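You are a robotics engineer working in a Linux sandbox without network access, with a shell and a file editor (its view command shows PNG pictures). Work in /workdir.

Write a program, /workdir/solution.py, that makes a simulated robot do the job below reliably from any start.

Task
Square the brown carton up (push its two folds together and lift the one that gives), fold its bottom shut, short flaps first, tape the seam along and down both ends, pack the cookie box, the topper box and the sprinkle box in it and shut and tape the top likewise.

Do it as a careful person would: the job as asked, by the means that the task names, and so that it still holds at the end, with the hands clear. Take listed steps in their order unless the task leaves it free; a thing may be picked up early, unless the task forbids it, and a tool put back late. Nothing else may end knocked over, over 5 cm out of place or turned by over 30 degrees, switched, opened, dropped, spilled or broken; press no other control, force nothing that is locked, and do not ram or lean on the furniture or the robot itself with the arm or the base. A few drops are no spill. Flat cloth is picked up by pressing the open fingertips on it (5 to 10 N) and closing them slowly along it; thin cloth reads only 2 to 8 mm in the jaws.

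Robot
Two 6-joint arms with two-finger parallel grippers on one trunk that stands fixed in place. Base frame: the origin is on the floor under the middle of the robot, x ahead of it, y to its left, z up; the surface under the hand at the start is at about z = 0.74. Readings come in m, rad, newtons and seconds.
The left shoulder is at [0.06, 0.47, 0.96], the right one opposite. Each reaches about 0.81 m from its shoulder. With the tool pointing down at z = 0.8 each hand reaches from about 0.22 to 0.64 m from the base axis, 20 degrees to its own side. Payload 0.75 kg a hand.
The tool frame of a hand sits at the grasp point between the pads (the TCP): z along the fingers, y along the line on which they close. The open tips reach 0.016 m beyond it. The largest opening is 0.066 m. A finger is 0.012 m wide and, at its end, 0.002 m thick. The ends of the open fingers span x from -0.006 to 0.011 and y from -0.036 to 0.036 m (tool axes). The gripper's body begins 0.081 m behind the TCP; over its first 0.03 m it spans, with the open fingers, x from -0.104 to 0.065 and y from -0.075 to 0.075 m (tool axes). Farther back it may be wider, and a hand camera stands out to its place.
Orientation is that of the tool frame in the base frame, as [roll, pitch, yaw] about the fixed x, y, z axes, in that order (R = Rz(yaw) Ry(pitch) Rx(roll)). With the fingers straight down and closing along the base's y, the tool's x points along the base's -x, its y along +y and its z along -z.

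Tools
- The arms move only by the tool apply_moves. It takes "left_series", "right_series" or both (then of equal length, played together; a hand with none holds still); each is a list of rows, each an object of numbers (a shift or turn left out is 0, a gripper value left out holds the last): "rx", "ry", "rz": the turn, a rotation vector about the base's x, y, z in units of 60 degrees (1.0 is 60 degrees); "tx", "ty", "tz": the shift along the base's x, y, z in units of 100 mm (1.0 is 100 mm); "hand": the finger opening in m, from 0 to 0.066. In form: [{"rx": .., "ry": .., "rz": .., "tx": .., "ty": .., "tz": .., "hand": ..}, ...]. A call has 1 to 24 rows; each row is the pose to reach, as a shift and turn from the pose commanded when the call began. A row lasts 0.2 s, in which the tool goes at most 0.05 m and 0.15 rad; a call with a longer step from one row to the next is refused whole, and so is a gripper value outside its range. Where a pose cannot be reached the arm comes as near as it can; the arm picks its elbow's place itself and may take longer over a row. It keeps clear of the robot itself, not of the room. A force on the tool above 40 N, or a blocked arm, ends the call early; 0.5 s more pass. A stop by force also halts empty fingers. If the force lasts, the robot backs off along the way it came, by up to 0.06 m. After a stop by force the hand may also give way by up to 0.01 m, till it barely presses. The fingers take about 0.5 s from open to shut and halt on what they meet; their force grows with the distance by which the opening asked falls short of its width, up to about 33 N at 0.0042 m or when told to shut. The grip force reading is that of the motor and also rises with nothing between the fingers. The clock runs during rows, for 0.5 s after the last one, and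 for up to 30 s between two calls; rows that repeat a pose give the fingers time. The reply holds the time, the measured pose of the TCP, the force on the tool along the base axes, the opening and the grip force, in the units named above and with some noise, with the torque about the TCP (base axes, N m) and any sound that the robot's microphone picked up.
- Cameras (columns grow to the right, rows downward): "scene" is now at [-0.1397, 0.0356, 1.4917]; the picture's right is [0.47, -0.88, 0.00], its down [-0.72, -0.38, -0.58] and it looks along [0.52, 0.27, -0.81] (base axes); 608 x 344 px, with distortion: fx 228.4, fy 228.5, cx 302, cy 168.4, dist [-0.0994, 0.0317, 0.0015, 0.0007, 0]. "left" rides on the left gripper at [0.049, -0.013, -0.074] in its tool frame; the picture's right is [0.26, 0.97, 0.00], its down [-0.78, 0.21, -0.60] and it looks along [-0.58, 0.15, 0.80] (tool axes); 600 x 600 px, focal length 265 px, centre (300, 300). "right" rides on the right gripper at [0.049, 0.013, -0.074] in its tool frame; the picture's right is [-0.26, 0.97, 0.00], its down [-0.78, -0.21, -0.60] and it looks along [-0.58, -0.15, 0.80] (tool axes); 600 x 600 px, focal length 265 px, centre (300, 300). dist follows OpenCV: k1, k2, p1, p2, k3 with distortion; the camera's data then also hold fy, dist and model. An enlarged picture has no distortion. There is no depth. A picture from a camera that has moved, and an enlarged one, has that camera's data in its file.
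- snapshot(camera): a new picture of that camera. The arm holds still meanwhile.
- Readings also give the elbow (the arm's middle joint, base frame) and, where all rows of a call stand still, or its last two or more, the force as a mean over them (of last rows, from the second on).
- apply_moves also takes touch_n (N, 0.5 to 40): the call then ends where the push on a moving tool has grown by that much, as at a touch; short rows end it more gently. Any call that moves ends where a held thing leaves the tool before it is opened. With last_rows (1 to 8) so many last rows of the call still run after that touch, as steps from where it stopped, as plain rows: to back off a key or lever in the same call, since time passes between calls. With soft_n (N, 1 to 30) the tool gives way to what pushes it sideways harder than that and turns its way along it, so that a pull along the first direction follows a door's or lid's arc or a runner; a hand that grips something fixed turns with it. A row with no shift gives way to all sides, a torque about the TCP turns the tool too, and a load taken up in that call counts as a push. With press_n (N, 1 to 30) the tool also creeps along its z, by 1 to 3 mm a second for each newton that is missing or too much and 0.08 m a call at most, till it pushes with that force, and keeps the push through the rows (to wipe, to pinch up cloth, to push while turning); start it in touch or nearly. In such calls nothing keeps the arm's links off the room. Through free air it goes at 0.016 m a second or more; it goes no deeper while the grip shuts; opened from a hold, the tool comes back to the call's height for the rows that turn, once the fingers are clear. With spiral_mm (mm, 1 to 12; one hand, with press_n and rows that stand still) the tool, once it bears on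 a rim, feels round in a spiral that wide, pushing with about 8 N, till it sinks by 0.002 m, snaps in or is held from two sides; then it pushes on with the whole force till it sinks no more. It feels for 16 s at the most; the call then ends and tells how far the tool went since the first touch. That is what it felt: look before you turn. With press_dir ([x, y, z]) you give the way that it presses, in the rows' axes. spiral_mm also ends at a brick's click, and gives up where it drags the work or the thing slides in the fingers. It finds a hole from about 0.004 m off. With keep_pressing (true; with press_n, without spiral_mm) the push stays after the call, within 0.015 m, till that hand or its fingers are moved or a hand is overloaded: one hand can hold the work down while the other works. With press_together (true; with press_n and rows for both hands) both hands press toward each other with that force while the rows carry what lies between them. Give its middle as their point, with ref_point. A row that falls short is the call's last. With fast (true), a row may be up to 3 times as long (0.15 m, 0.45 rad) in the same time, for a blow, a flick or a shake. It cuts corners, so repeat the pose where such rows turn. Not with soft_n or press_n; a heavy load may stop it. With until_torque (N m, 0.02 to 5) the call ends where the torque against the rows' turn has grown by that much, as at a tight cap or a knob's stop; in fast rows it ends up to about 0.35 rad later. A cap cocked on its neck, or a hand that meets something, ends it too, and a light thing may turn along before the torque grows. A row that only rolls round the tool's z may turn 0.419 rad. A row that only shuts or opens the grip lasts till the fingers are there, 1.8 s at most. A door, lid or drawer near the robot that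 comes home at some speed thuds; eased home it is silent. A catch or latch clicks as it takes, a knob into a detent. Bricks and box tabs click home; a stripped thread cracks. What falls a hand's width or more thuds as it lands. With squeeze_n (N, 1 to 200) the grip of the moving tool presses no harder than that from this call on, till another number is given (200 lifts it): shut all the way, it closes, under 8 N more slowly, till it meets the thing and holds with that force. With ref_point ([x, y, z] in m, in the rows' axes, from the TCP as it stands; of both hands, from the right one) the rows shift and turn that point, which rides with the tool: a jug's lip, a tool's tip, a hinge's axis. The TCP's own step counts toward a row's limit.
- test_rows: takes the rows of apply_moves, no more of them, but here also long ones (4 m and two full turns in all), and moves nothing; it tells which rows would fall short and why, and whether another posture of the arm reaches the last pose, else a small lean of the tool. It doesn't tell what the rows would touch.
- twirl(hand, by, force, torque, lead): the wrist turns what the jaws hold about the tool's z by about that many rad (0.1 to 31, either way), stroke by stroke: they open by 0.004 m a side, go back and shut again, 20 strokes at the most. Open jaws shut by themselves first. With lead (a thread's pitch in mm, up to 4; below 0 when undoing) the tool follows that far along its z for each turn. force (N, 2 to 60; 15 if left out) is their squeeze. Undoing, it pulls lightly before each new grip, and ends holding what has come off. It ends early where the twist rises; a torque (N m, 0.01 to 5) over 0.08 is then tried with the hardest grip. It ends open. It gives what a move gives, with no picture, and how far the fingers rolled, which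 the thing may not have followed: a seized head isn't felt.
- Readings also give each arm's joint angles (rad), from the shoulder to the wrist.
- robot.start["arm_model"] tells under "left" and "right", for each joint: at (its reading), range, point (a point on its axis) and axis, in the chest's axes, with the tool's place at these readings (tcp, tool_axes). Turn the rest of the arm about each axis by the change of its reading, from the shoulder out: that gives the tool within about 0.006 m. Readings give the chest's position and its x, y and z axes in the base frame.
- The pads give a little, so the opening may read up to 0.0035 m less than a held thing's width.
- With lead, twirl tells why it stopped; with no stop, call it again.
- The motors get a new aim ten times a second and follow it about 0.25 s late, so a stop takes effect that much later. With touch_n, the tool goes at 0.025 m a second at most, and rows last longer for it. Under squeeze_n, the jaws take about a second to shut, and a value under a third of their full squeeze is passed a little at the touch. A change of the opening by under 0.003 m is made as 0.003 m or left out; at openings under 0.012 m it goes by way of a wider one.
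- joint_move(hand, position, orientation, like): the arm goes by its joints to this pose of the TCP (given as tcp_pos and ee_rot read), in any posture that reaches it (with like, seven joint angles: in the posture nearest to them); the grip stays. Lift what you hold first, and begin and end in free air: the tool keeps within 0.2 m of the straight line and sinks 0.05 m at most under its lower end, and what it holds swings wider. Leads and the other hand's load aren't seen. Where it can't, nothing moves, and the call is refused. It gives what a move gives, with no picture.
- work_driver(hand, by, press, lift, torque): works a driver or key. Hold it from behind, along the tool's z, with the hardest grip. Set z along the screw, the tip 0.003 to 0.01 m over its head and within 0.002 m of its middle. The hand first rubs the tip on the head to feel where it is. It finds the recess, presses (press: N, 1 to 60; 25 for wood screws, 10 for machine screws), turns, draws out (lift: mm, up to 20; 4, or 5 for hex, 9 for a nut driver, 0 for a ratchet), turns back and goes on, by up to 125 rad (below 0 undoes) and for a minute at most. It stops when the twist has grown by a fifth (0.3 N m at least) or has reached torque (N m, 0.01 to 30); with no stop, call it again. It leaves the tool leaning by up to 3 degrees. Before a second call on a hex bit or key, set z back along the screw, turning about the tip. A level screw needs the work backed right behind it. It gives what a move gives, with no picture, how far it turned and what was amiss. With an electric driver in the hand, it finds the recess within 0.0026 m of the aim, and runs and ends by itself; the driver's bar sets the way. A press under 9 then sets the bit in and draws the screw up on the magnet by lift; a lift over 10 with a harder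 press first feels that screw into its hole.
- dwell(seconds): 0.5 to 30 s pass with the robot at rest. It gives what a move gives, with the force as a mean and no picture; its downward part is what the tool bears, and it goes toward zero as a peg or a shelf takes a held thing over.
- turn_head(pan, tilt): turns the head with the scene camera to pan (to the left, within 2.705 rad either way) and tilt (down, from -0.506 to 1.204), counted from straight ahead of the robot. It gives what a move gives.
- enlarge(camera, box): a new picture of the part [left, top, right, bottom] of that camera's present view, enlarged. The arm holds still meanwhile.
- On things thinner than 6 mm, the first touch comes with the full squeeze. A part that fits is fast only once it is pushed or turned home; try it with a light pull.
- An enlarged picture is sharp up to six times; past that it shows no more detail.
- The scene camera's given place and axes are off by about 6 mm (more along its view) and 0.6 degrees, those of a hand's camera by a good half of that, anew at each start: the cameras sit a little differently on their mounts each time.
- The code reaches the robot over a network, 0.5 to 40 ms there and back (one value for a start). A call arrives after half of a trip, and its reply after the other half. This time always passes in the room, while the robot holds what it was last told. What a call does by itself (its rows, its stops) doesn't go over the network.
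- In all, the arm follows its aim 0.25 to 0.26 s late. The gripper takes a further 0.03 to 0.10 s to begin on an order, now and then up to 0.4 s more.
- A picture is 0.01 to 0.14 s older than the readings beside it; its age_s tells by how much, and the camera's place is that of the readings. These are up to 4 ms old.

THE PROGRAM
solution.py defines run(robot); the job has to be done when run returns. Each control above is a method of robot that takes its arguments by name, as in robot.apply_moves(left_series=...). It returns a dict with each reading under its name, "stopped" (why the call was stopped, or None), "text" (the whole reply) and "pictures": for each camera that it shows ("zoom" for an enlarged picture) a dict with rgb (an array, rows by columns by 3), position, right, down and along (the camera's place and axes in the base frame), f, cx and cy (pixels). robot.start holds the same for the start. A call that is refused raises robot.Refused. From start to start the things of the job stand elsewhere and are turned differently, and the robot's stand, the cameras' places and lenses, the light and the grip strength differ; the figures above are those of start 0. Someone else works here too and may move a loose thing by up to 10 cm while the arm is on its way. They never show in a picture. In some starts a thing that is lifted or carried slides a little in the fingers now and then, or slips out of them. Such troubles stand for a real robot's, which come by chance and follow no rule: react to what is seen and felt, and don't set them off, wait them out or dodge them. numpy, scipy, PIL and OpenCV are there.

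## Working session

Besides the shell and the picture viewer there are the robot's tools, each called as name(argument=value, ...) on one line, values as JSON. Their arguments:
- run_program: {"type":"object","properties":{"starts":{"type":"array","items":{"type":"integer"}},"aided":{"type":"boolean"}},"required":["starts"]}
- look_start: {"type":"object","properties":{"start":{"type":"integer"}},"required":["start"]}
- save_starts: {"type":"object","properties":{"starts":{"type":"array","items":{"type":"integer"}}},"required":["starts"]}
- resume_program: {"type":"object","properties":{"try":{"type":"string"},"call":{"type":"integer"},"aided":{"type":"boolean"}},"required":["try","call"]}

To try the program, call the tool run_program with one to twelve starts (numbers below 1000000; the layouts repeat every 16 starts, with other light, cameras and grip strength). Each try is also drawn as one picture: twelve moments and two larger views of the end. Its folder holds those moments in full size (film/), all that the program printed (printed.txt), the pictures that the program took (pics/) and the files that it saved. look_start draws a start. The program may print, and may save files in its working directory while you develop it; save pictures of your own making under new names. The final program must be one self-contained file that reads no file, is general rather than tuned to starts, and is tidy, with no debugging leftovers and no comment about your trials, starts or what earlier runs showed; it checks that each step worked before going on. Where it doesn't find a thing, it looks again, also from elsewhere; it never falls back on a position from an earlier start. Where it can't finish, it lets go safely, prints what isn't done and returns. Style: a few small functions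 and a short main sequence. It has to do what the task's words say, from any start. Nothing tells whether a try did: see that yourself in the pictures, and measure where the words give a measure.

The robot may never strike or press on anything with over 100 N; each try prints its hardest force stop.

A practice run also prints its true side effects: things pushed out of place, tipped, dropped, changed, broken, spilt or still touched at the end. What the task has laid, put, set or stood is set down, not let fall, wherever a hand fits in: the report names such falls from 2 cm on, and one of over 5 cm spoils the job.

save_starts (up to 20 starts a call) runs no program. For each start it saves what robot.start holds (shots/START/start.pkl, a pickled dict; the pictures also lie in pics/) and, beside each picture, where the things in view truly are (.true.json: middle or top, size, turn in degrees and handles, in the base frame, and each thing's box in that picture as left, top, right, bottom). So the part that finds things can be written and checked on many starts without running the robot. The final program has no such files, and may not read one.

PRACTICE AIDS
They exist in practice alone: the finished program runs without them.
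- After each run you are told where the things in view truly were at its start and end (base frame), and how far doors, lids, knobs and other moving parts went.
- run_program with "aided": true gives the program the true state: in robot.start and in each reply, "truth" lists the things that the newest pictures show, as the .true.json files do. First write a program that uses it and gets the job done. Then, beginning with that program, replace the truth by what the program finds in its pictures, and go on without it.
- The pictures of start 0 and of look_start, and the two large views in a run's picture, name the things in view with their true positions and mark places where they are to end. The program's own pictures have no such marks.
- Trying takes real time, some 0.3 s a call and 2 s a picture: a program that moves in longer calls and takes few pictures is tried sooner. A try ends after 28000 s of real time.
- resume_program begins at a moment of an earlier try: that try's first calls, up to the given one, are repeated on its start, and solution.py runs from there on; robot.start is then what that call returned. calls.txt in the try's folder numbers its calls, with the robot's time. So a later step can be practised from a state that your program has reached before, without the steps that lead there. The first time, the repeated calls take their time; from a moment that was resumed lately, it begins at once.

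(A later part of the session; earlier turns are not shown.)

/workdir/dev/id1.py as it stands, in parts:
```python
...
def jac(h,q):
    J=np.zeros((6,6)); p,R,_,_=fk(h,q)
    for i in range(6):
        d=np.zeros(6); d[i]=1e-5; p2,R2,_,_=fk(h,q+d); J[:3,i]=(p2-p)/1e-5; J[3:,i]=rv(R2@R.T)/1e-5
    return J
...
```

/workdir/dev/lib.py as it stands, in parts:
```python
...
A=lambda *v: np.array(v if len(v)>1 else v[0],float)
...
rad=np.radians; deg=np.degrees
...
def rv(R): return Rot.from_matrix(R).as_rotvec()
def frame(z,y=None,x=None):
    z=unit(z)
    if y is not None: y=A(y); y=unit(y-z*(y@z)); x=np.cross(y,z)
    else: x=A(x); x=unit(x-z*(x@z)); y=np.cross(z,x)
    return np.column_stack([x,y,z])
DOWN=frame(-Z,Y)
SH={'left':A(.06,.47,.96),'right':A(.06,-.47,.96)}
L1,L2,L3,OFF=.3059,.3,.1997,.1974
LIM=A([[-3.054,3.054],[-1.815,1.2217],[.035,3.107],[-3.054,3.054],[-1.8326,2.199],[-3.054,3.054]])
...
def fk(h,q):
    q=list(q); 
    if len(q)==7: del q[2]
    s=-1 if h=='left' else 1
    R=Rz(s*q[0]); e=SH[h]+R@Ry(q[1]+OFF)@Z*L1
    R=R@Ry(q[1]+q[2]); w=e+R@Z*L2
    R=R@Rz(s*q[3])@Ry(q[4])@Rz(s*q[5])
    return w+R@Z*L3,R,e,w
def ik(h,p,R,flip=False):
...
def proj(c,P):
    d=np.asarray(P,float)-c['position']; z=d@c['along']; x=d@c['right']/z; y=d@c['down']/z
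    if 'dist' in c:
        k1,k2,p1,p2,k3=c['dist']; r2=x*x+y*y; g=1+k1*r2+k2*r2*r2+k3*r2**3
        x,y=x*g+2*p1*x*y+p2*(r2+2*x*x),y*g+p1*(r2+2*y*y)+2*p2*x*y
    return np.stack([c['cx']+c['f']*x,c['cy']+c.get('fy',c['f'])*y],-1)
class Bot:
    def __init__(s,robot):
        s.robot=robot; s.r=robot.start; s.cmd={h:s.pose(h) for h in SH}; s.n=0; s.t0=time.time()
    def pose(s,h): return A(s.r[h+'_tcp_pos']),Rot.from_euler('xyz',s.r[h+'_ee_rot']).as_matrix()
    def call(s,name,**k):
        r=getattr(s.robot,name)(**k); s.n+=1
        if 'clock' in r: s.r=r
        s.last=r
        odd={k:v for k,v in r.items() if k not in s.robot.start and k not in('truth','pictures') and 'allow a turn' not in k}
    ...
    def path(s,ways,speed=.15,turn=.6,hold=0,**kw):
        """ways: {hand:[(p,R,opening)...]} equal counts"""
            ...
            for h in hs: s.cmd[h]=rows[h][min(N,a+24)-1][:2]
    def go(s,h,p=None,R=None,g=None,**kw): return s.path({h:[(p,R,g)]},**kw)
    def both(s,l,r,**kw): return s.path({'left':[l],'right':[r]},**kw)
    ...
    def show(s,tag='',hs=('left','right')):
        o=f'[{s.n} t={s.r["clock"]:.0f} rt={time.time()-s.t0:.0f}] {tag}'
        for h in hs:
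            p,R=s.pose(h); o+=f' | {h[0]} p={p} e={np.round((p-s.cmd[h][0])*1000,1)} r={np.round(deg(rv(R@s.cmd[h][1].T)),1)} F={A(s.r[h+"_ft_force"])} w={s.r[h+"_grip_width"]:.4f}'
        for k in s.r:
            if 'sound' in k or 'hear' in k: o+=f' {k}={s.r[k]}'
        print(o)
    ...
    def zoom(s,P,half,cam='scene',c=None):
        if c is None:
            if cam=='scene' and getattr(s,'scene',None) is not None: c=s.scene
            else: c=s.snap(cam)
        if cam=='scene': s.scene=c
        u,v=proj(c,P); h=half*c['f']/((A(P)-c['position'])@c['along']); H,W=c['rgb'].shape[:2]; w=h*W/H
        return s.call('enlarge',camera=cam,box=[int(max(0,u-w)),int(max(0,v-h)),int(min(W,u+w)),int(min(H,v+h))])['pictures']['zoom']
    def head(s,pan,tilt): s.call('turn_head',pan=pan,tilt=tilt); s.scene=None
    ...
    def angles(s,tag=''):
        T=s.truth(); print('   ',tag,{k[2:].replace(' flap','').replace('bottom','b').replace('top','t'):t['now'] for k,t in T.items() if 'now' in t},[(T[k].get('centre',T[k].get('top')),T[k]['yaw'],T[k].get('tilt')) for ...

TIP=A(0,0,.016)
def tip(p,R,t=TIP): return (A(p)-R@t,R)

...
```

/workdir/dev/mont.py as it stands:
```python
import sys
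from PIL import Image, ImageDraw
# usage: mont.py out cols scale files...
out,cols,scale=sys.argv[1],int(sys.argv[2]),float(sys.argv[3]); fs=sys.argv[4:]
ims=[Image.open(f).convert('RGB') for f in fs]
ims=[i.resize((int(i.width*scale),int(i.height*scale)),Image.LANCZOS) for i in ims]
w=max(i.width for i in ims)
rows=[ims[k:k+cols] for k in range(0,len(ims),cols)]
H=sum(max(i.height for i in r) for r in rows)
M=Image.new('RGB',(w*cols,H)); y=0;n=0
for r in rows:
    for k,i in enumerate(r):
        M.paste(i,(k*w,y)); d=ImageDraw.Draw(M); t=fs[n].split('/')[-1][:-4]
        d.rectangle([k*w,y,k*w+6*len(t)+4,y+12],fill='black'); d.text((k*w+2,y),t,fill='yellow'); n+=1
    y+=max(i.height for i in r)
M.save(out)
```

```bash
cd /workdir; cat > dev/id2.py <<'E'
import sys; sys.path.insert(0,'dev')
from lib import *
from id1 import jac
from scipy.optimize import least_squares
def grav(h,q):
    # unit lever arms for shoulder, elbow, wrist
    p,R,e,w=fk(h,q); c=w+R[:,2]*.08; J=jac(h,q); out=np.zeros(6)
    axes=J[3:].T; org=[SH[h],SH[h],e,w,w,w]
    for j in range(6):
        ms=[(c,1.0)]+([((e+w)/2,.9)] if j<=2 else [])+([((SH[h]+e)/2,.8)] if j<=1 else [])
        out[j]=sum(np.cross(P-org[j],-Z*9.81*m)@axes[j] for P,m in ms)
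    return out
for s in (11,27,8):
    D=pickle.load(open(f'runs/007_start{s}/data.pkl','rb'))
    for h in SH:
        L=[D['log'][0]]
        for l in D['log'][1:]:
            if np.abs(l['cmd'][h][0]-L[-1]['cmd'][h][0]).max()>1e-7: L.append(l)
        Q=np.array([np.delete(l['r'][h+'_joint angles'],2) for l in L]); G=np.array([grav(h,q) for q in Q])
        paths=[]
        for a,c in zip(L[:-1],L[1:]):
            (p0,R0),(p1,R1)=a['cmd'][h],c['cmd'][h]; v=rv(R1@R0.T)
            paths.append(np.array([ik(h,p0+(p1-p0)*t,Rot.from_rotvec(v*t).as_matrix()@R0) for t in np.linspace(0,1,15)]))
        Ji=[np.linalg.inv(jac(h,q)) for q in Q]; R00=L[0]['cmd'][h][1]
        def model(x):
            f=np.abs(x[:6]); q=Q[0].copy(); out=[]
            for i,P in enumerate(paths):
                for qc in P: q=np.clip(q,qc-f,qc+f)
                out.append(q+Ji[i+1]@np.r_[x[6:9],L[i+1]['cmd'][h][1]@R00.T@x[9:12]]+G[i+1]*np.r_[0,x[12],x[13],x[14],x[14],0]-Q[i+1])
            return np.array(out)
        r=least_squares(lambda x:model(x).ravel(),np.r_[np.ones(6)*.01,np.zeros(9)])
        print(s,h,'fr',(r.x[:6]*1e3).round(1),'off',(r.x[6:12]*1e3).round(1),'g',(r.x[12:]*1e3).round(1),'res',(model(r.x).std(0)*1e3).round(1),'start rot',(rv(DOWN@R00.T)*1e3).round(1))
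        if s==11 and h=='right':
          for i in range(1,len(L)):
            pc,Rc=L[i]['cmd'][h]; qc=ik(h,pc+r.x[6:9],Rc@R00.T@Rot.from_rotvec(r.x[9:12]).as_matrix()@R00)
            J=jac(h,Q[i]); F=A(L[i]['r'][h+'_ft_force']);T=A(L[i]['r'][h+'_wrist_torque'])
            print(((qc-Q[i])*1e3).round(0),(J.T@np.r_[F,T]).round(2),(J[:3].T@F).round(2),(J[3:].T@T).round(2),G[i].round(1))
E
python3 dev/id2.py
```

```text
11 left fr [ 2.2 13.5  9.6  5.   2.3  7.7] off [  1.1  -0.4   6.5 -11.9 -14.8   1.1] g [2.4 2.3 7.6] res [3.2 3.9 4.7 2.8 3.3 3.1] start rot [-10.6 -14.    3.7]
11 right fr [ 4.  15.2 13.8  2.7  4.7  6.7] off [ 0.2  2.1 10.8 24.6 -9.3 -1.1] g [ 2.1  2.8 19.3] res [2.5 3.8 5.  3.1 5.4 3.3] start rot [19.6 -8.9 -7.7]
[ -4. -15.   4.   5.  -4.  -8.] [-0.21 -0.03 -1.25 -0.15 -0.84  0.02] [-0.19  0.01 -1.21 -0.12 -0.8   0.  ] [-0.02 -0.04 -0.04 -0.04 -0.04  0.02] [ 0.   4.2  4.2 -0.   0.   0. ]
[  3.  -0. -31.  -5.   4.   2.] [-0.44  0.85  1.8   0.1   1.01 -0.03] [-0.47  0.86  1.81  0.14  1.03  0.  ] [ 0.03 -0.01 -0.01 -0.05 -0.02 -0.03] [ 0.   8.7  4.3  0.2  0.2 -0. ]
[  4. -33.   0.   1.  -2.   1.] [-0.07  0.22 -1.49 -0.22 -1.04 -0.03] [-0.08  0.11 -1.6  -0.26 -1.13  0.  ] [ 0.01  0.11  0.11  0.04  0.09 -0.03] [-0.   8.1  4.2  0.3  0.2 -0. ]
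[ -0.  -3. -30.  16.   9.  -3.] [ 0.11  0.23  1.5  -0.27  1.21 -0.02] [ 0.12  0.27  1.54 -0.21  1.25  0.  ] [-0.01 -0.04 -0.04 -0.06 -0.04 -0.02] [-0.   9.4  4.4 -0.3  0.1  0. ]
[ -5. -31. -10.  12.   2.  -9.] [-0.19 -0.19 -1.82  0.24 -1.46  0.06] [-0.15 -0.27 -1.9   0.27 -1.51  0.  ] [-0.04  0.08  0.08 -0.03  0.05  0.06] [ 0.   9.2  4.4 -0.3  0.1 -0. ]
[ -6. -35.   4.  13. -12.   2.] [-0.46  0.52 -1.63  0.13 -1.4  -0.04] [-0.49  0.51 -1.64  0.19 -1.42  0.  ] [ 0.03  0.01  0.01 -0.06  0.01 -0.04] [ 0.   8.8  4.2 -0.3  0.1 -0. ]
[  0.  -4. -23.   4.  -3.   6.] [ 1.08  0.35  1.8  -0.15  1.33 -0.05] [ 1.06  0.42  1.86 -0.12  1.37  0.  ] [ 0.02 -0.06 -0.06 -0.02 -0.05 -0.05] [ 0.   9.4  4.3 -0.4  0.1 -0. ]
[  1.   2. -28. -14.   8.   9.] [-0.76  0.31  1.37  0.05  1.1  -0.07] [-0.81  0.26  1.31  0.06  1.09  0.  ] [ 0.05  0.05  0.05 -0.01  0.02 -0.07] [-0.   9.8  4.3  0.4  0.1 -0. ]
[  1. -29.   1.  -4. -10.   6.] [ 0.75 -0.61 -1.7  -0.16 -1.24 -0.03] [ 0.72 -0.63 -1.72 -0.19 -1.23  0.  ] [ 0.03  0.02  0.02  0.03 -0.01 -0.03] [-0.   9.8  4.2  0.4  0.1  0. ]
[  3. -29.  -4. -12.   3.   8.] [ 0.23  0.6  -1.07 -0.22 -0.88 -0.03] [ 0.21  0.56 -1.12 -0.24 -0.88 -0.  ] [ 0.02  0.04  0.04  0.02 -0.   -0.03] [ 0.   8.4  3.9  0.4 -0.  -0. ]
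[ -3.  -2.  -4. -13.   0.  15.] [ 0.14 -1.06 -0.78 -0.17 -0.09  0.01] [ 0.14 -1.08 -0.79 -0.21 -0.07 -0.  ] [ 0.    0.02  0.02  0.05 -0.02  0.01] [ 0.   8.3  3.8  0.4 -0.1  0. ]
[ -5.  -4. -25.  -3.   4. -11.] [0.18 1.27 2.28 0.34 1.7  0.06] [0.23 1.28 2.29 0.25 1.7  0.  ] [-0.05 -0.01 -0.01  0.09 -0.    0.06] [ 0.  10.2  4.4  0.1  0.1 -0. ]
[  6. -34.  -6.  -2.  -1.   4.] [ 0.46 -0.12 -2.07  0.01 -2.03 -0.06] [ 0.41 -0.18 -2.13 -0.01 -2.08  0.  ] [ 0.05  0.06  0.06  0.02  0.05 -0.06] [ 0.  10.2  4.4  0.2  0.1 -0. ]
[ -3. -37.   5.   9. -11.   8.] [ 0.08 -0.07 -1.97  0.06 -1.42 -0.08] [ 0.01 -0.11 -2.01  0.14 -1.47  0.  ] [ 0.07  0.04  0.04 -0.08  0.05 -0.08] [ 0.   9.2  4.3 -0.1  0.2  0. ]
[ -2. -37.   8.   9. -13.  -7.] [ 0.18  0.17 -1.59  0.22 -1.15  0.05] [ 0.2   0.08 -1.68  0.18 -1.24  0.  ] [-0.02  0.1   0.1   0.04  0.09  0.05] [ 0.   8.8  4.2 -0.1  0.2  0. ]
[  5.  -5. -29.   6.  11.   9.] [-0.15  0.73  1.7  -0.23  1.11 -0.05] [-0.21  0.72  1.68 -0.22  1.08 -0.  ] [ 0.06  0.01  0.01 -0.01  0.03 -0.05] [ 0.   9.   4.4 -0.2  0.2  0. ]
[  4.  -4. -25.   5.   6.   9.] [ 0.27  0.24  1.79 -0.08  1.42 -0.04] [ 0.24  0.28  1.83 -0.07  1.45  0.  ] [ 0.03 -0.04 -0.04 -0.01 -0.04 -0.04] [-0.   9.2  4.4 -0.2  0.2  0. ]
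[ -2.  -8. -23.  -1.   6.  -3.] [-0.05  1.4   2.32 -0.04  1.96  0.06] [ 0.01  1.44  2.35 -0.1   2.    0.  ] [-0.06 -0.04 -0.04  0.06 -0.04  0.06] [-0.  10.5  4.3 -0.1  0.1  0. ]
[  4. -42.  10.  -0.  -8.   9.] [-0.33 -0.94 -2.56 -0.03 -2.18 -0.05] [-0.38 -0.96 -2.58 -0.02 -2.21  0.  ] [ 0.05  0.02  0.02 -0.01  0.03 -0.05] [-0.  10.2  4.3 -0.1  0.1  0. ]
[-13. -17.   4.   1.  -2.   3.] [-0.17 -0.33 -1.33 -0.09 -0.72 -0.06] [-0.23 -0.26 -1.26 -0.14 -0.66 -0.  ] [ 0.06 -0.07 -0.07  0.05 -0.07 -0.06] [ 0.   4.2  4.2 -0.   0.  -0. ]
27 left fr [ 2.8 12.7  9.3  6.2  3.6  9.1] off [  0.9  -1.4   6.  -11.5 -16.1   0.2] g [ 2.3  2.4 11.7] res [3.  4.  6.1 3.4 4.  4.6] start rot [ -8.6 -17.    3.7]
27 right fr [ 4.2 15.3 12.9  5.6  4.3  8.2] off [ -1.8  -0.5  11.5  19.5 -10.5   3.5] g [ 3.1 -0.1 14.4] res [3.  4.4 5.8 3.5 3.4 4.2] start rot [ 19.7 -13.9  -8.7]
8 left fr [ 3.1 12.8 12.   4.8  5.1  7.3] off [  1.2  -0.6   8.1 -11.3 -20.7  -1. ] g [ 2.5  2.3 10. ] res [2.1 2.9 3.4 2.4 3.  2.5] start rot [-10.6 -19.    1.7]
8 right fr [ 2.9 14.7 12.2  2.6  3.6  7.5] off [  0.4   1.2  11.   22.2 -11.1  -1. ] g [ 2.9  1.  19.2] res [2.9 2.1 3.5 3.3 3.8 3.9] start rot [ 19.6 -11.9  -6.7]
```

```bash
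cd /workdir; cat > dev/ov1.py <<'E'
import sys; sys.path.insert(0,'dev')
from lib import *
from PIL import Image
D=pickle.load(open(f'runs/007_start{sys.argv[1]}/data.pkl','rb'))
polys=[A([[.299,-.117,.753],[.299,.097,.753],[.547,.097,.753],[.547,-.117,.753]]),A([[.303,.103,.753],[.303,.247,.747],[.543,.247,.747],[.543,.103,.753]])]
out=[]
for h,c,i in D['pics']:
    im=c['rgb'].copy()
    if h!='scene' or not out:
        for P in polys: cv2.polylines(im,[(proj(c,P)*8).astype(np.int32)],True,(0,0,255),1,cv2.LINE_AA,3)
    for k in SH:
        r=D['log'][i]['r']; p=A(r[k+'_tcp_pos']); R=Rot.from_euler('xyz',r[k+'_ee_rot']).as_matrix()
        if h in(k,'scene'):
          for y in(-1,1):
            P=A([[-.006,y*.033,.016],[.011,y*.033,.016],[.011,y*.033,-.02],[-.006,y*.033,-.02]])@R.T+p
            cv2.polylines(im,[(proj(c,P)*8).astype(np.int32)],True,(0,255,0),1,cv2.LINE_AA,3)
    f=f'v/t{len(out):02d}.png'; Image.fromarray(im).save(f); out.append((h,f))
print(out)
E
python3 dev/ov1.py 11 >/dev/null; python3 dev/mont.py v/a.png 3 1 v/t0[0269].png v/t10.png v/t14.png v/t0[135].png
```

```text
(no output)
```

View /workdir/v/a.png

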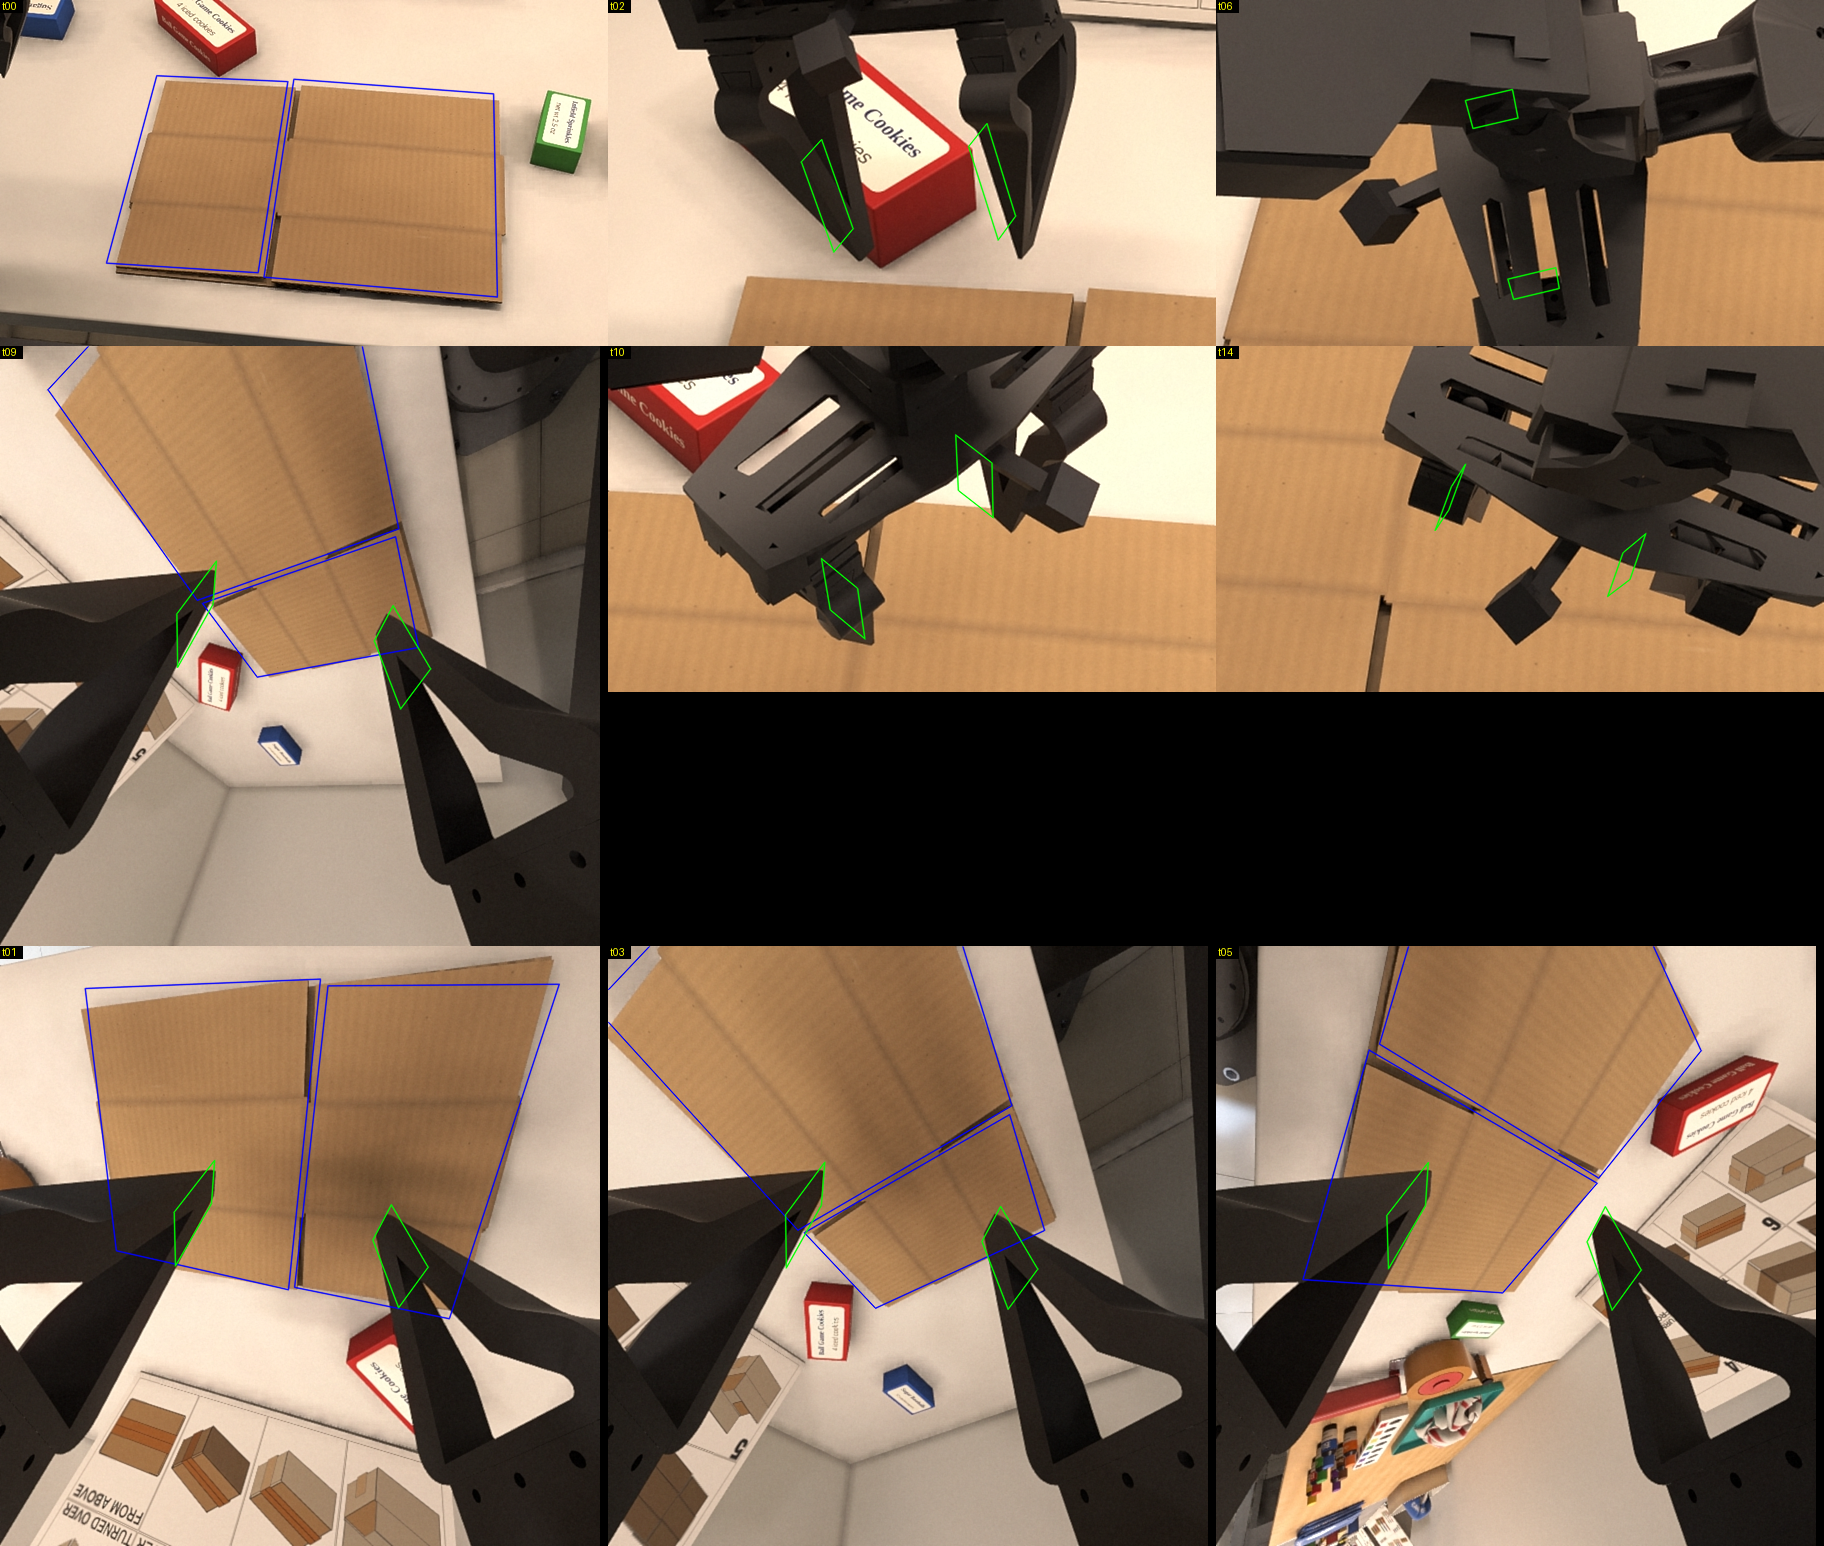

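```bash
cd /workdir; cat > dev/id3.py <<'E'
import sys; sys.path.insert(0,'dev')
from lib import *
from id1 import jac
from scipy.optimize import least_squares
def lev(h,q):
    s=-1 if h=='left' else 1
    u=q[1]+OFF; f=q[1]+q[2]; a=s*q[3]
    # horizontal lever of the hand about shoulder/elbow axis, forearm roll, wrist pitch
    t=np.sin(f)*np.cos(q[4])+np.cos(f)*np.sin(q[4])*np.cos(a)
    return np.sin(u),np.sin(f),t,s*np.sin(f)*np.sin(q[4])*np.sin(a)*-1,np.sin(f)*np.cos(q[4])*np.cos(a)+np.cos(f)*np.sin(q[4])
S=[]
for s in (11,27,8):
    D=pickle.load(open(f'runs/007_start{s}/data.pkl','rb'))
    for h in SH:
        L=[D['log'][0]]
        for l in D['log'][1:]:
            if np.abs(l['cmd'][h][0]-L[-1]['cmd'][h][0]).max()>1e-7: L.append(l)
        Q=np.array([np.delete(l['r'][h+'_joint angles'],2) for l in L]); R00=L[0]['cmd'][h][1]
        paths=[]
        for a,c in zip(L[:-1],L[1:]):
            (p0,R0),(p1,R1)=a['cmd'][h],c['cmd'][h]; v=rv(R1@R0.T)
            paths.append(np.array([ik(h,p0+(p1-p0)*t+A(0,0,.008),Rot.from_rotvec(v*t).as_matrix()@R0@R00.T@DOWN) for t in np.linspace(0,1,15)]))
        S.append((h,Q,paths,[np.linalg.inv(jac(h,q)) for q in Q],np.array([lev(h,q) for q in Q])))
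def model(x):
    out=[]
    for k,(h,Q,paths,Ji,V) in enumerate(S):
        q=Q[0].copy()
        for i,P in enumerate(paths):
            v=V[i+1]; g=A(0,x[6]*v[0]+x[7]*v[1]+x[8]*v[2],x[9]*v[1]+x[10]*v[2],x[11]*v[3],x[12]*v[4],0)
            f=np.abs(x[:6])+np.abs(g)*x[13]
            for qc in P: q=np.clip(q,qc-f,qc+f)
            out.append(q+Ji[i+1][:,:3]@x[14+3*k:17+3*k]+g-Q[i+1])
    return np.array(out)
r=least_squares(lambda x:model(x).ravel(),np.r_[np.ones(6)*.01,np.zeros(8+18)],loss='soft_l1',f_scale=.002)
print('fr',(r.x[:6]*1e3).round(1),'g',(r.x[6:13]*1e3).round(1),r.x[13],'\noff',(r.x[14:].reshape(-1,3)*1e3+[0,0,8]).round(1),'res',(model(r.x).std(0)*1e3).round(1),(np.median(np.abs(model(r.x)),0)*1e3).round(1))
M=model(r.x); k=0; P=[]
for h,Q,paths,Ji,V in S:
    for i in range(len(paths)): P.append(np.linalg.inv(Ji[i+1])@M[k]); k+=1
print(np.std(P,0)*1e3)
print((M[:20]*1e3).round(0))
E
python3 dev/id3.py
```

```text
fr [ 3.7 -0.   5.9  3.1  3.2  9.1] g [16.2 11.8  2.   7.2 15.6  7.3 -4.9] 0.6323425457164245 
off [[ 0.6  0.1  6. ]
 [ 0.7  0.7 11.1]
 [ 0.3 -0.6  5.8]
 [ 1.1 -0.4 11.3]
 [ 0.8 -0.4  7.6]
 [ 1.6  1.2 10.5]] res [3.2 3.6 5.8 3.8 4.5 4.9] [2.2 1.8 3.  2.4 2.9 4. ]
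[1.4333 1.3286 1.447  3.2172 4.3711 6.5091]
[[-3. -2. -3. -2.  2.  0.]
 [-6. -0.  3. -2. -3. -1.]
 [-5. -5. 10. -3. -6.  1.]
 [-3. -2.  2. -3. -0.  3.]
 [ 3. -4. -5. -1.  1.  3.]
 [ 3.  2. -3. -1.  2.  2.]
 [ 1.  1. -7. -6.  1.  0.]
 [-4. -1.  2. -6. -3.  3.]
 [-2.  1. -1. -2. -7.  2.]
 [ 2. -1.  3.  0. -1.  3.]
 [-3.  1. -0. -2.  2.  8.]
 [-0.  2. -3. -1.  5.  4.]
 [ 1.  2. -1. -1.  1.  6.]
 [-6.  6. -5.  3.  4.  0.]
 [-6.  2.  4.  7. -2. -3.]
 [ 5. -6.  7.  7. -2. -1.]
 [-2. -6. 12. -1. -6.  1.]
 [-1. -0. -4. -0.  6.  5.]
 [ 2. -1. -5.  3.  7.  2.]
 [ 4.  5. -5.  3. -5. 11.]]
```

```bash
cd /workdir
python3 - <<'E'
s=open('dev/lib.py').read()
a=s.index('class Bot:'); b=s.index('    def go(s,h')
new='''def sag(h,q):
    s=-1 if h=='left' else 1
    u=q[1]+OFF; f=q[1]+q[2]; a=s*q[3]; sf,cf=np.sin(f),np.cos(f)
    t=sf*np.cos(q[4])+cf*np.sin(q[4])*np.cos(a)
    g=A(0,.0162*np.sin(u)+.0118*sf+.002*t,.0072*sf+.0156*t,0,0,0)
    return g,A(.0037,0,.0059,.0031,.0032,.009)+.63*np.abs(g)
def turnby(v): return Rot.from_rotvec(v).as_matrix()
class Bot:
    def __init__(s,robot,state=None):
        s.robot=robot; s.r=s.last=robot.start; s.n=0; s.t0=time.time(); s.cmd={}; s.aim={}; s.lean={}; s.q={}; s.scene=None; s.log=[]
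        for h in SH:
            s.sync(h); s.aim[h]=(s.pose(h)[0]+A(0,0,.006 if h=='left' else .011),DOWN)
        if state: s.__dict__.update(pickle.load(open(state,'rb')))
    def save(s,name,**k):
        pickle.dump(dict(cmd=s.cmd,aim=s.aim,lean=s.lean,q=s.q,n=s.n,**k),open(f'/workdir/st/{name}.pkl','wb')); print('SAVED',name,'call',s.n)
    def pose(s,h): return A(s.r[h+'_tcp_pos']),Rot.from_euler('xyz',s.r[h+'_ee_rot']).as_matrix()
    def call(s,name,**k):
        r=getattr(s.robot,name)(**k); s.n+=1
        if 'clock' in r: s.r=r
        s.last=r
        odd={k:v for k,v in r.items() if not k.startswith(('left_','right_','chest','head')) and k not in('truth','pictures','stopped','text','clock') and 'allow a turn' not in k}
        if odd and name not in('enlarge','snapshot'): print('   !!',s.n,str(odd)[:300])
        return r
    def sync(s,h):
        s.cmd[h]=s.pose(h); s.q[h]=np.delete(s.r[h+'_joint angles'],2); s.lean[h]=np.zeros(6)
        s.aim[h]=fk(h,s.q[h]-sag(h,s.q[h])[0])[:2]
    def ahead(s,h,p,R):
        qs=[q for q in(ik(h,p,R),ik(h,p,R,True)) if q is not None]
        if not qs: print('   ?? out of reach',h,p); return p,R
        q=min(qs,key=lambda q:np.abs(q-s.q[h]).sum())
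        if min((q-LIM[:,0]).min(),(LIM[:,1]-q).min())<.02 and not s.warned: print('   ?? limit',h,q); s.warned=True
        s.lean[h]=np.clip(s.lean[h]+(q-s.q[h])/.003,-1,1); s.q[h]=q; g,f=sag(h,q)
        return fk(h,q-g+f*s.lean[h])[:2]
    def path(s,ways,speed=.15,turn=.55,hold=0,free=True,**kw):
        """ways: {hand:[(p,R,opening)...]} equal counts"""
        hs=list(ways); cur={h:s.cmd[h] for h in hs}; rows={h:[] for h in hs}; s.warned=False
        for i in range(len(ways[hs[0]])):
            tg={}
            for h in hs:
                w=tuple(ways[h][i])+(None,None); tg[h]=(cur[h][0] if w[0] is None else A(w[0]),cur[h][1] if w[1] is None else w[1],w[2])
            n=max(1,*[int(np.ceil(max(np.linalg.norm(tg[h][0]-cur[h][0])/min(.042,speed*.2),np.linalg.norm(rv(tg[h][1]@cur[h][1].T))/min(.125,turn*.2))-1e-6)) for h in hs])
            for h in hs:
                v=rv(tg[h][1]@cur[h][1].T)
                for k in range(1,n+1): rows[h].append((cur[h][0]+(tg[h][0]-cur[h][0])*k/n,turnby(v*k/n)@cur[h][1],tg[h][2]))
                cur[h]=tg[h][:2]
        for h in hs: rows[h]+=[rows[h][-1]]*hold
        N=len(rows[hs[0]])
        for a in range(0,N,23):
            args={}; end={}
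            for h in hs:
                p0,R0=pp,RR=s.aim[h]; out=[]
                for p,R,g in rows[h][a:a+23]:
                    p,R=s.ahead(h,p,R); d=p-pp; v=rv(R@RR.T)
                    pp=pp+d*min(1,.0495/(np.linalg.norm(d)+1e-9)); RR=turnby(v*min(1,.148/(np.linalg.norm(v)+1e-9)))@RR
                    d=dict(zip(['tx','ty','tz','rx','ry','rz'],map(float,[*(pp-p0)*10,*rv(RR@R0.T)/rad(60)])))
                    if g is not None: d['hand']=float(g)
                    out.append(d)
                args[h+'_series']=out; end[h]=pp,RR
            r=s.call('apply_moves',**args,**kw)
            if r['stopped']:
                print('STOP',r['stopped'][:150])
                for h in hs: s.sync(h)
                return r['stopped']
            for h in hs: s.cmd[h]=rows[h][min(N,a+23)-1][:2]; s.aim[h]=end[h]
        for h in hs:
            if free is True or (free and h in free):
                p,R=s.pose(h); s.aim[h]=s.aim[h][0]+.6*(p-s.cmd[h][0]),turnby(.4*rv(R@s.cmd[h][1].T))@s.aim[h][1]
'''
s=s[:a]+new+s[b:]
s=s.replace("f' | {h[0]} p={p} e=","f' | {h[0]} p={p.round(3)} e=")
s=s.replace("""{k[2:].replace(' flap','').replace('bottom','b').replace('top','t'):t['now'] for k,t in T.items() if 'now' in t}""","""' '.join(sorted(k[2].upper()*(k[2:6]=='back')+k[2]*(k[2:6]!='back')+k.split()[2][0]+'=%.0f'%t['now'] for k,t in T.items() if 'now' in t))""")
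open('dev/lib.py','w').write(s)
E
mkdir -p st
cat > solution.py <<'E'
import sys; sys.path.insert(0,'/workdir/dev')
from lib import *
def run(robot):
    b=Bot(robot); b.head(0.1,.95)
    C=A(.423,.07,.8)
    def look(tag): b.show(tag); b.zoom(C,.17); b.angles()
    RL=frame((0,-np.sin(rad(35)),-np.cos(rad(35))),X); RR=frame((0,np.sin(rad(20)),-np.cos(rad(20))),-X)
    x=.423
    b.both(tip((x,.27,.85),RL)+(.04,),tip((x,-.138,.85),RR)+(.04,),speed=.22); b.show()
    b.both(tip((x,.27,.76),RL),tip((x,-.138,.76),RR)); b.show('above')
    b.both(tip((x,.27,.738),RL),tip((x,-.138,.738),RR),free=False); b.show('down')
    zl,zr=[(b.pose(h)[0]+b.pose(h)[1]@TIP)[2] for h in SH]; print(zl,zr)
    b.both(tip((x,.27,zl+.002),RL),tip((x,-.138,zr+.002),RR),free=False); b.show('up')
    b.both(tip((x,.25,zl+.002),RL),tip((x,-.114,zr+.002),RR),speed=.05,free=False); look('in')
    for a in (8,16,30,50,70,90):
        t=rad(a); b.go('right',*tip((x,.03-.15*np.cos(t)+.006-.01*a/90,zr+.002+.15*np.sin(t)-.008*min(1,a/30)),RR),speed=.06,free=False); look(f'arc{a}')
    b.go('right',*tip((x,-.03,.90),RR),speed=.05,free=False); look('back')
    b.go('right',*tip((x,-.13,.92),RR),speed=.05); look('back')
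    b.call('dwell',seconds=3); look('later')
E
```

```text
(no output)
```

run_program(starts=[8], aided=true)

```text
start 8: the program ran to its end; ended at 24 s after 26 calls; force stops 0; side effects: order carton left is still touched; picture: runs/008_start8/film.png
truly, at the start (base frame, m): brown carton middle [0.423, 0.14, 0.742], turned -90.0 degrees; cookie box middle [0.437, 0.342, 0.759], turned 0.0 degrees; brown carton inside top [0.381, 0.14, 0.818], turned -90.0 degrees; topper box middle [0.613, 0.227, 0.757], turned -118.0 degrees; sprinkle box middle [0.621, -0.114, 0.758], turned -77.0 degrees; brown carton back bottom flap middle [0.337, -0.01, 0.751], turned to 0.0 degrees (shut 90.0, open 0.0); brown carton back wall middle [0.423, -0.01, 0.751], turned to 178.0 degrees (shut 90.0, open 0.0); brown carton front bottom flap middle [0.337, 0.14, 0.742], turned to 0.0 degrees (shut 90.0, open 0.0); brown carton back top flap middle [0.509, -0.01, 0.751], turned to 0.0 degrees (shut 90.0, open 0.0); brown carton left bottom flap middle [0.34, 0.175, 0.748], turned to 0.0 degrees (shut 90.0, open 0.0); brown carton left wall middle [0.423, 0.175, 0.748], turned to 2.0 degrees (shut 90.0, open 0.0); brown carton left top flap middle [0.505, 0.175, 0.748], turned to 0.0 degrees (shut 90.0, open 0.0); brown carton front top flap middle [0.509, 0.14, 0.742], turned to 0.0 degrees (shut 90.0, open 0.0); red tape gun middle [0.452, -0.321, 0.769], turned 10.0 degrees
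truly, at the end (base frame, m): brown carton middle [0.423, 0.145, 0.742], turned -89.0 degrees; cookie box middle [0.437, 0.343, 0.759], turned 0.0 degrees; brown carton inside top [0.381, 0.145, 0.818], turned -89.0 degrees; topper box middle [0.613, 0.227, 0.757], turned -118.0 degrees; sprinkle box middle [0.621, -0.114, 0.758], turned -77.0 degrees; brown carton left wall middle [0.422, 0.18, 0.748], turned to 2.0 degrees (shut 90.0, open 0.0); brown carton left top flap middle [0.505, 0.181, 0.748], turned to 0.0 degrees (shut 90.0, open 0.0); brown carton left bottom flap middle [0.34, 0.18, 0.748], turned to 0.0 degrees (shut 90.0, open 0.0); brown carton front top flap middle [0.509, 0.146, 0.742], turned to 0.0 degrees (shut 90.0, open 0.0); brown carton front bottom flap middle [0.336, 0.144, 0.742], turned to 0.0 degrees (shut 90.0, open 0.0); brown carton right wall middle [0.425, -0.04, 0.744], turned to 2.0 degrees (shut 90.0, open 0.0); brown carton back wall middle [0.424, -0.005, 0.751], turned to 178.0 degrees (shut 90.0, open 0.0); brown carton right bottom flap middle [0.342, -0.041, 0.744], turned to -0.0 degrees (shut 90.0, open 0.0); brown carton right top flap middle [0.507, -0.039, 0.744], turned to -0.0 degrees (shut 90.0, open 0.0); brown carton back bottom flap middle [0.338, -0.006, 0.751], turned to 0.0 degrees (shut 90.0, open 0.0); brown carton back top flap middle [0.511, -0.004, 0.751], turned to 0.0 degrees (shut 90.0, open 0.0)
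truly, parts that move: brown carton back bottom flap turns from 90 (shut) to 0 (open) degrees: 0 at the start, 0 to 0 on the way, 0 at the end; brown carton back wall turns from 90 (shut) to 0 (open) degrees: 178 at the start, 178 to 178 on the way, 178 at the end; brown carton front bottom flap turns from 90 (shut) to 0 (open) degrees: 0 at the start, 0 to 0 on the way, 0 at the end; brown carton back top flap turns from 90 (shut) to 0 (open) degrees: 0 at the start, 0 to 0 on the way, 0 at the end; brown carton left bottom flap turns from 90 (shut) to 0 (open) degrees: 0 at the start, 0 to 0 on the way, 0 at the end; brown carton left wall turns from 90 (shut) to 0 (open) degrees: 2 at the start, 2 to 2 on the way, 2 at the end; brown carton left top flap turns from 90 (shut) to 0 (open) degrees: 0 at the start, 0 to 0 on the way, 0 at the end; brown carton front top flap turns from 90 (shut) to 0 (open) degrees: 0 at the start, 0 to 0 on the way, 0 at the end
 r p=[ 0.425 -0.114  0.801] e=[2.  1.3 1.2] r=[ 0.4 -0.2 -0.2] F=[-0.8 -0.1 -2.7] w=0.0400
     Bb=0 Bt=0 Bw=178 fb=0 ft=0 lb=0 lt=0 lw=2 rb=-0 [([0.422, 0.147, 0.742], -89.0, 0), ([0.38, 0.146, 0.818], -89.0, None)]
[13 t=12 rt=25] arc30 | l p=[0.425 0.26  0.759] e=[2.3 1.3 0.5] r=[0.2 0.1 0.8] F=[-4.4  2.6  4. ] w=0.0400 | r p=[ 0.425 -0.101  0.831] e=[1.6 1.7 1.3] r=[ 0.3 -0.2 -0.1] F=[-0.1 -0.6 -2.4] w=0.0400
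     Bb=0 Bt=0 Bw=178 fb=0 ft=0 lb=0 lt=0 lw=2 rb=-0 [([0.422, 0.146, 0.742], -89.0, 0), ([0.38, 0.146, 0.818], -89.0, None)]
[15 t=13 rt=30] arc50 | l p=[0.426 0.26  0.759] e=[2.5 1.1 0.5] r=[0.1 0.1 0.8] F=[-3.6  2.   4.1] w=0.0400 | r p=[ 0.424 -0.071  0.871] e=[1.  0.8 1. ] r=[ 0.3 -0.4 -0.2] F=[-2.1 -1.7 -1.7] w=0.0400
     Bb=0 Bt=0 Bw=178 fb=0 ft=0 lb=0 lt=0 lw=2 rb=-0 [([0.422, 0.146, 0.742], -89.0, 0), ([0.38, 0.146, 0.818], -89.0, None)]
[17 t=15 rt=35] arc70 | l p=[0.426 0.26  0.759] e=[2.8 0.7 0.4] r=[0.1 0.1 0.8] F=[-4.   1.8  3.1] w=0.0400 | r p=[ 0.424 -0.028  0.896] e=[0.5 0.7 0.2] r=[ 0.3 -0.3 -0.2] F=[-5.4 -4.7 -0.8] w=0.0400
     Bb=0 Bt=0 Bw=178 fb=0 ft=0 lb=0 lt=0 lw=2 rb=-0 [([0.422, 0.146, 0.742], -89.0, 0), ([0.38, 0.146, 0.818], -89.0, None)]
[19 t=16 rt=40] arc90 | l p=[0.426 0.26  0.759] e=[3.  0.6 0.4] r=[0.1 0.  0.7] F=[-3.6  0.8  2.4] w=0.0400 | r p=[0.423 0.022 0.905] e=[0.1 1.  0.3] r=[ 0.1 -0.2 -0.2] F=[-6.  -7.  -1.6] w=0.0400
     Bb=0 Bt=0 Bw=178 fb=0 ft=0 lb=0 lt=0 lw=2 rb=-0 [([0.423, 0.146, 0.742], -89.0, 0), ([0.38, 0.145, 0.818], -89.0, None)]
[21 t=18 rt=46] back | l p=[0.426 0.26  0.759] e=[3.1 0.4 0.4] r=[0.1 0.  0.7] F=[-3.   1.9  3.2] w=0.0400 | r p=[ 0.422 -0.035  0.915] e=[-0.5  0.4 -0.3] r=[ 0.4 -0.1  0.1] F=[6.1 6.2 0.2] w=0.0400
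     Bb=0 Bt=0 Bw=178 fb=0 ft=0 lb=0 lt=0 lw=2 rb=-0 [([0.423, 0.146, 0.742], -89.0, 0), ([0.381, 0.145, 0.818], -89.0, None)]
[23 t=21 rt=53] back | l p=[0.426 0.259 0.759] e=[3.3 0.2 0.4] r=[0.1 0.  0.7] F=[-3.1  2.   3.2] w=0.0400 | r p=[ 0.423 -0.135  0.935] e=[ 0.2  0.3 -0.2] r=[ 0.2 -0.2  0.4] F=[ 4.4  4.8 -0.6] w=0.0400
     Bb=0 Bt=0 Bw=178 fb=0 ft=0 lb=0 lt=0 lw=2 rb=-0 [([0.423, 0.145, 0.742], -89.0, 0), ([0.381, 0.145, 0.818], -89.0, None)]
[25 t=24 rt=61] later | l p=[0.426 0.259 0.759] e=[3.4 0.2 0.2] r=[0.1 0.  0.7] F=[-2.   2.1  3.1] w=0.0400 | r p=[ 0.423 -0.136  0.935] e=[-0.2 -0.1 -0.1] r=[ 0.2 -0.2  0.4] F=[4.3 2.9 1.3] w=0.0400
     Bb=0 Bt=0 Bw=178 fb=0 ft=0 lb=0 lt=0 lw=2 rb=-0 [([0.423, 0.145, 0.742], -89.0, 0), ([0.381, 0.145, 0.818], -89.0, None)]
```

```bash
cd /workdir; head -9 runs/008_start8/printed.txt | cut -c1-230; python3 dev/mont.py v/a.png 3 1 $(ls runs/008_start8/pics/*zoom.png | head -3)
```

```text
[2 t=5 rt=6]  | l p=[0.424 0.279 0.864] e=[ 0.9 -0.6  1.3] r=[ 0.1 -0.4 -0.3] F=[-3.6  0.3  0.7] w=0.0400 | r p=[ 0.425 -0.142  0.865] e=[ 2.4  1.5 -0.2] r=[-0.3 -0.3  0.5] F=[-5.2 -3.3  0.3] w=0.0400
[3 t=6 rt=9] above | l p=[0.424 0.28  0.775] e=[1.3 0.4 1.7] r=[ 0.1 -0.4 -0.3] F=[0.3 0.  1.3] w=0.0400 | r p=[ 0.422 -0.144  0.775] e=[-1.1 -0.4 -0.4] r=[-0.2  0.3  0.4] F=[1.1 1.2 1.1] w=0.0400
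[4 t=7 rt=10] down | l p=[0.426 0.276 0.756] e=[ 2.8 -2.8  5.2] r=[-0.5 -0.9 -0.9] F=[-4.9 -0.1 10.6] w=0.0396 | r p=[ 0.423 -0.144  0.761] e=[-0.2 -0.6  8. ] r=[0.5 0.2 0.6] F=[-8.8 -9.9 21.9] w=0.0416
0.7432711557481861 0.7460145047125032
[5 t=8 rt=12] up | l p=[0.424 0.278 0.759] e=[ 1.4 -1.   0.3] r=[ 0.1 -0.2 -0.2] F=[ 3.7 -1.  -3.9] w=0.0400 | r p=[ 0.423 -0.145  0.762] e=[-0.4 -1.8 -1.5] r=[-0.1  0.4 -0.2] F=[ 3.3  1.7 -3.5] w=0.0400
[6 t=9 rt=14] in | l p=[0.424 0.261 0.759] e=[1.4 1.8 0.4] r=[0.2 0.2 0.8] F=[-4.1  2.4  3.1] w=0.0400 | r p=[ 0.425 -0.121  0.763] e=[ 2.3 -1.4 -0.2] r=[-0.   0.1 -0.5] F=[-3.2 -4.5  1.8] w=0.0400
     Bb=0 Bt=0 Bw=178 fb=0 ft=0 lb=0 lt=0 lw=2 rb=-0 [([0.422, 0.147, 0.742], -89.0, 0), ([0.38, 0.146, 0.818], -89.0, None)]
[9 t=10 rt=19] arc8 | l p=[0.425 0.261 0.759] e=[2.  1.6 0.5] r=[0.2 0.1 0.8] F=[-4.2  1.8  3. ] w=0.0400 | r p=[ 0.425 -0.117  0.783] e=[2.3 1.7 1.4] r=[-0.  -0.1 -0. ] F=[-0.8 -1.5 -3.2] w=0.0400
     Bb=0 Bt=0 Bw=178 fb=0 ft=0 lb=0 lt=0 lw=2 rb=-0 [([0.422, 0.147, 0.742], -89.0, 0), ([0.38, 0.146, 0.818], -89.0, None)]
```

View /workdir/v/a.png

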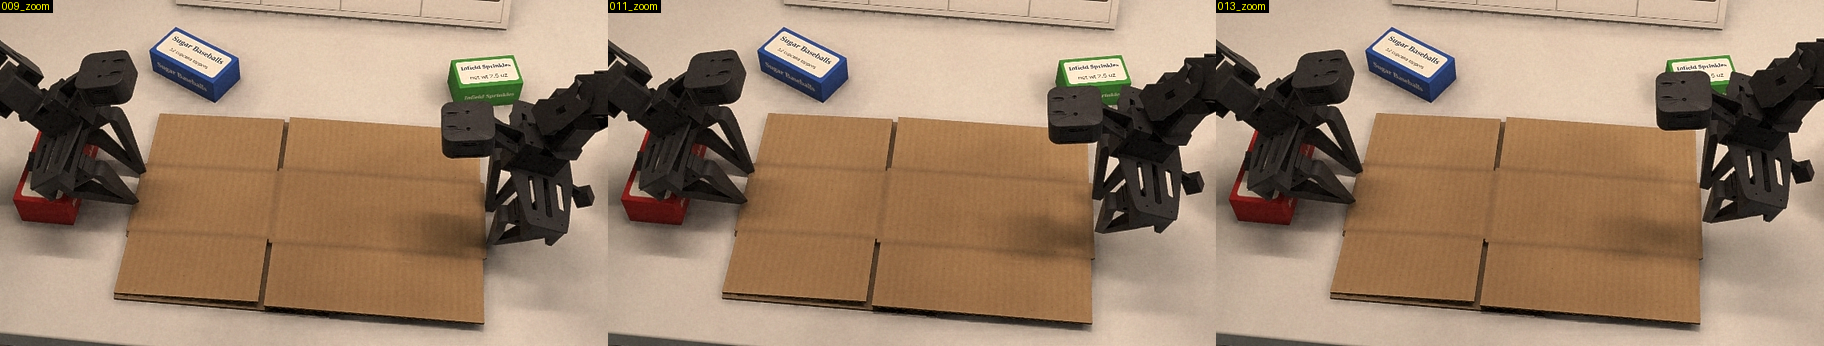

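```bash
cd /workdir; cat > solution.py <<'E'
import sys; sys.path.insert(0,'/workdir/dev')
from lib import *
def run(robot):
    b=Bot(robot); b.head(0.1,.95)
    C=A(.423,.07,.8)
    def look(tag): b.show(tag); b.zoom(C,.17); b.angles()
    RL=frame((0,-np.sin(rad(35)),-np.cos(rad(35))),X); RR=frame((0,np.sin(rad(15)),-np.cos(rad(15))),-X)
    x=.423
    b.both(tip((x,.27,.85),RL)+(.04,),tip((x,-.138,.85),RR)+(.04,),speed=.22)
    b.both(tip((x,.27,.76),RL),tip((x,-.138,.76),RR))
    b.both(tip((x,.27,.740),RL),tip((x,-.138,.740),RR),free=False)
    zl,zr=[(b.pose(h)[0]+b.pose(h)[1]@TIP)[2] for h in SH]; print(zl,zr)
    b.both(tip((x,.27,zl+.002),RL),tip((x,-.138,zr+.002),RR),free=False)
    b.both(tip((x,.25,zl+.002),RL),tip((x,-.114,zr+.002),RR),speed=.05,free=False); b.show('in')
    for d in (.004,.008,.012):
        b.both(tip((x,.25-d,zl+.002),RL),tip((x,-.114+d,zr+.002),RR),speed=.05,free=False); b.show('in'); b.angles()
    b.zoom(C,.17)
    for a in (8,16,30,50,70,90):
        t=rad(a); b.go('right',*tip((x,.03-.15*np.cos(t)+.018-.024*a/90,zr+.002+.15*np.sin(t)-.008*min(1,a/30)),RR),speed=.06,free=False); look(f'arc{a}')
    b.go('right',*tip((x,-.03,.90),RR),speed=.05,free=False); look('back')
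    b.go('right',*tip((x,-.13,.92),RR),speed=.05); look('back')
E
cat > dev/p.sh <<'E'
#!/bin/bash
# latest run dir
ls -d /workdir/runs/* | sort | tail -1
E
chmod +x dev/p.sh
```

```text
(no output)
```

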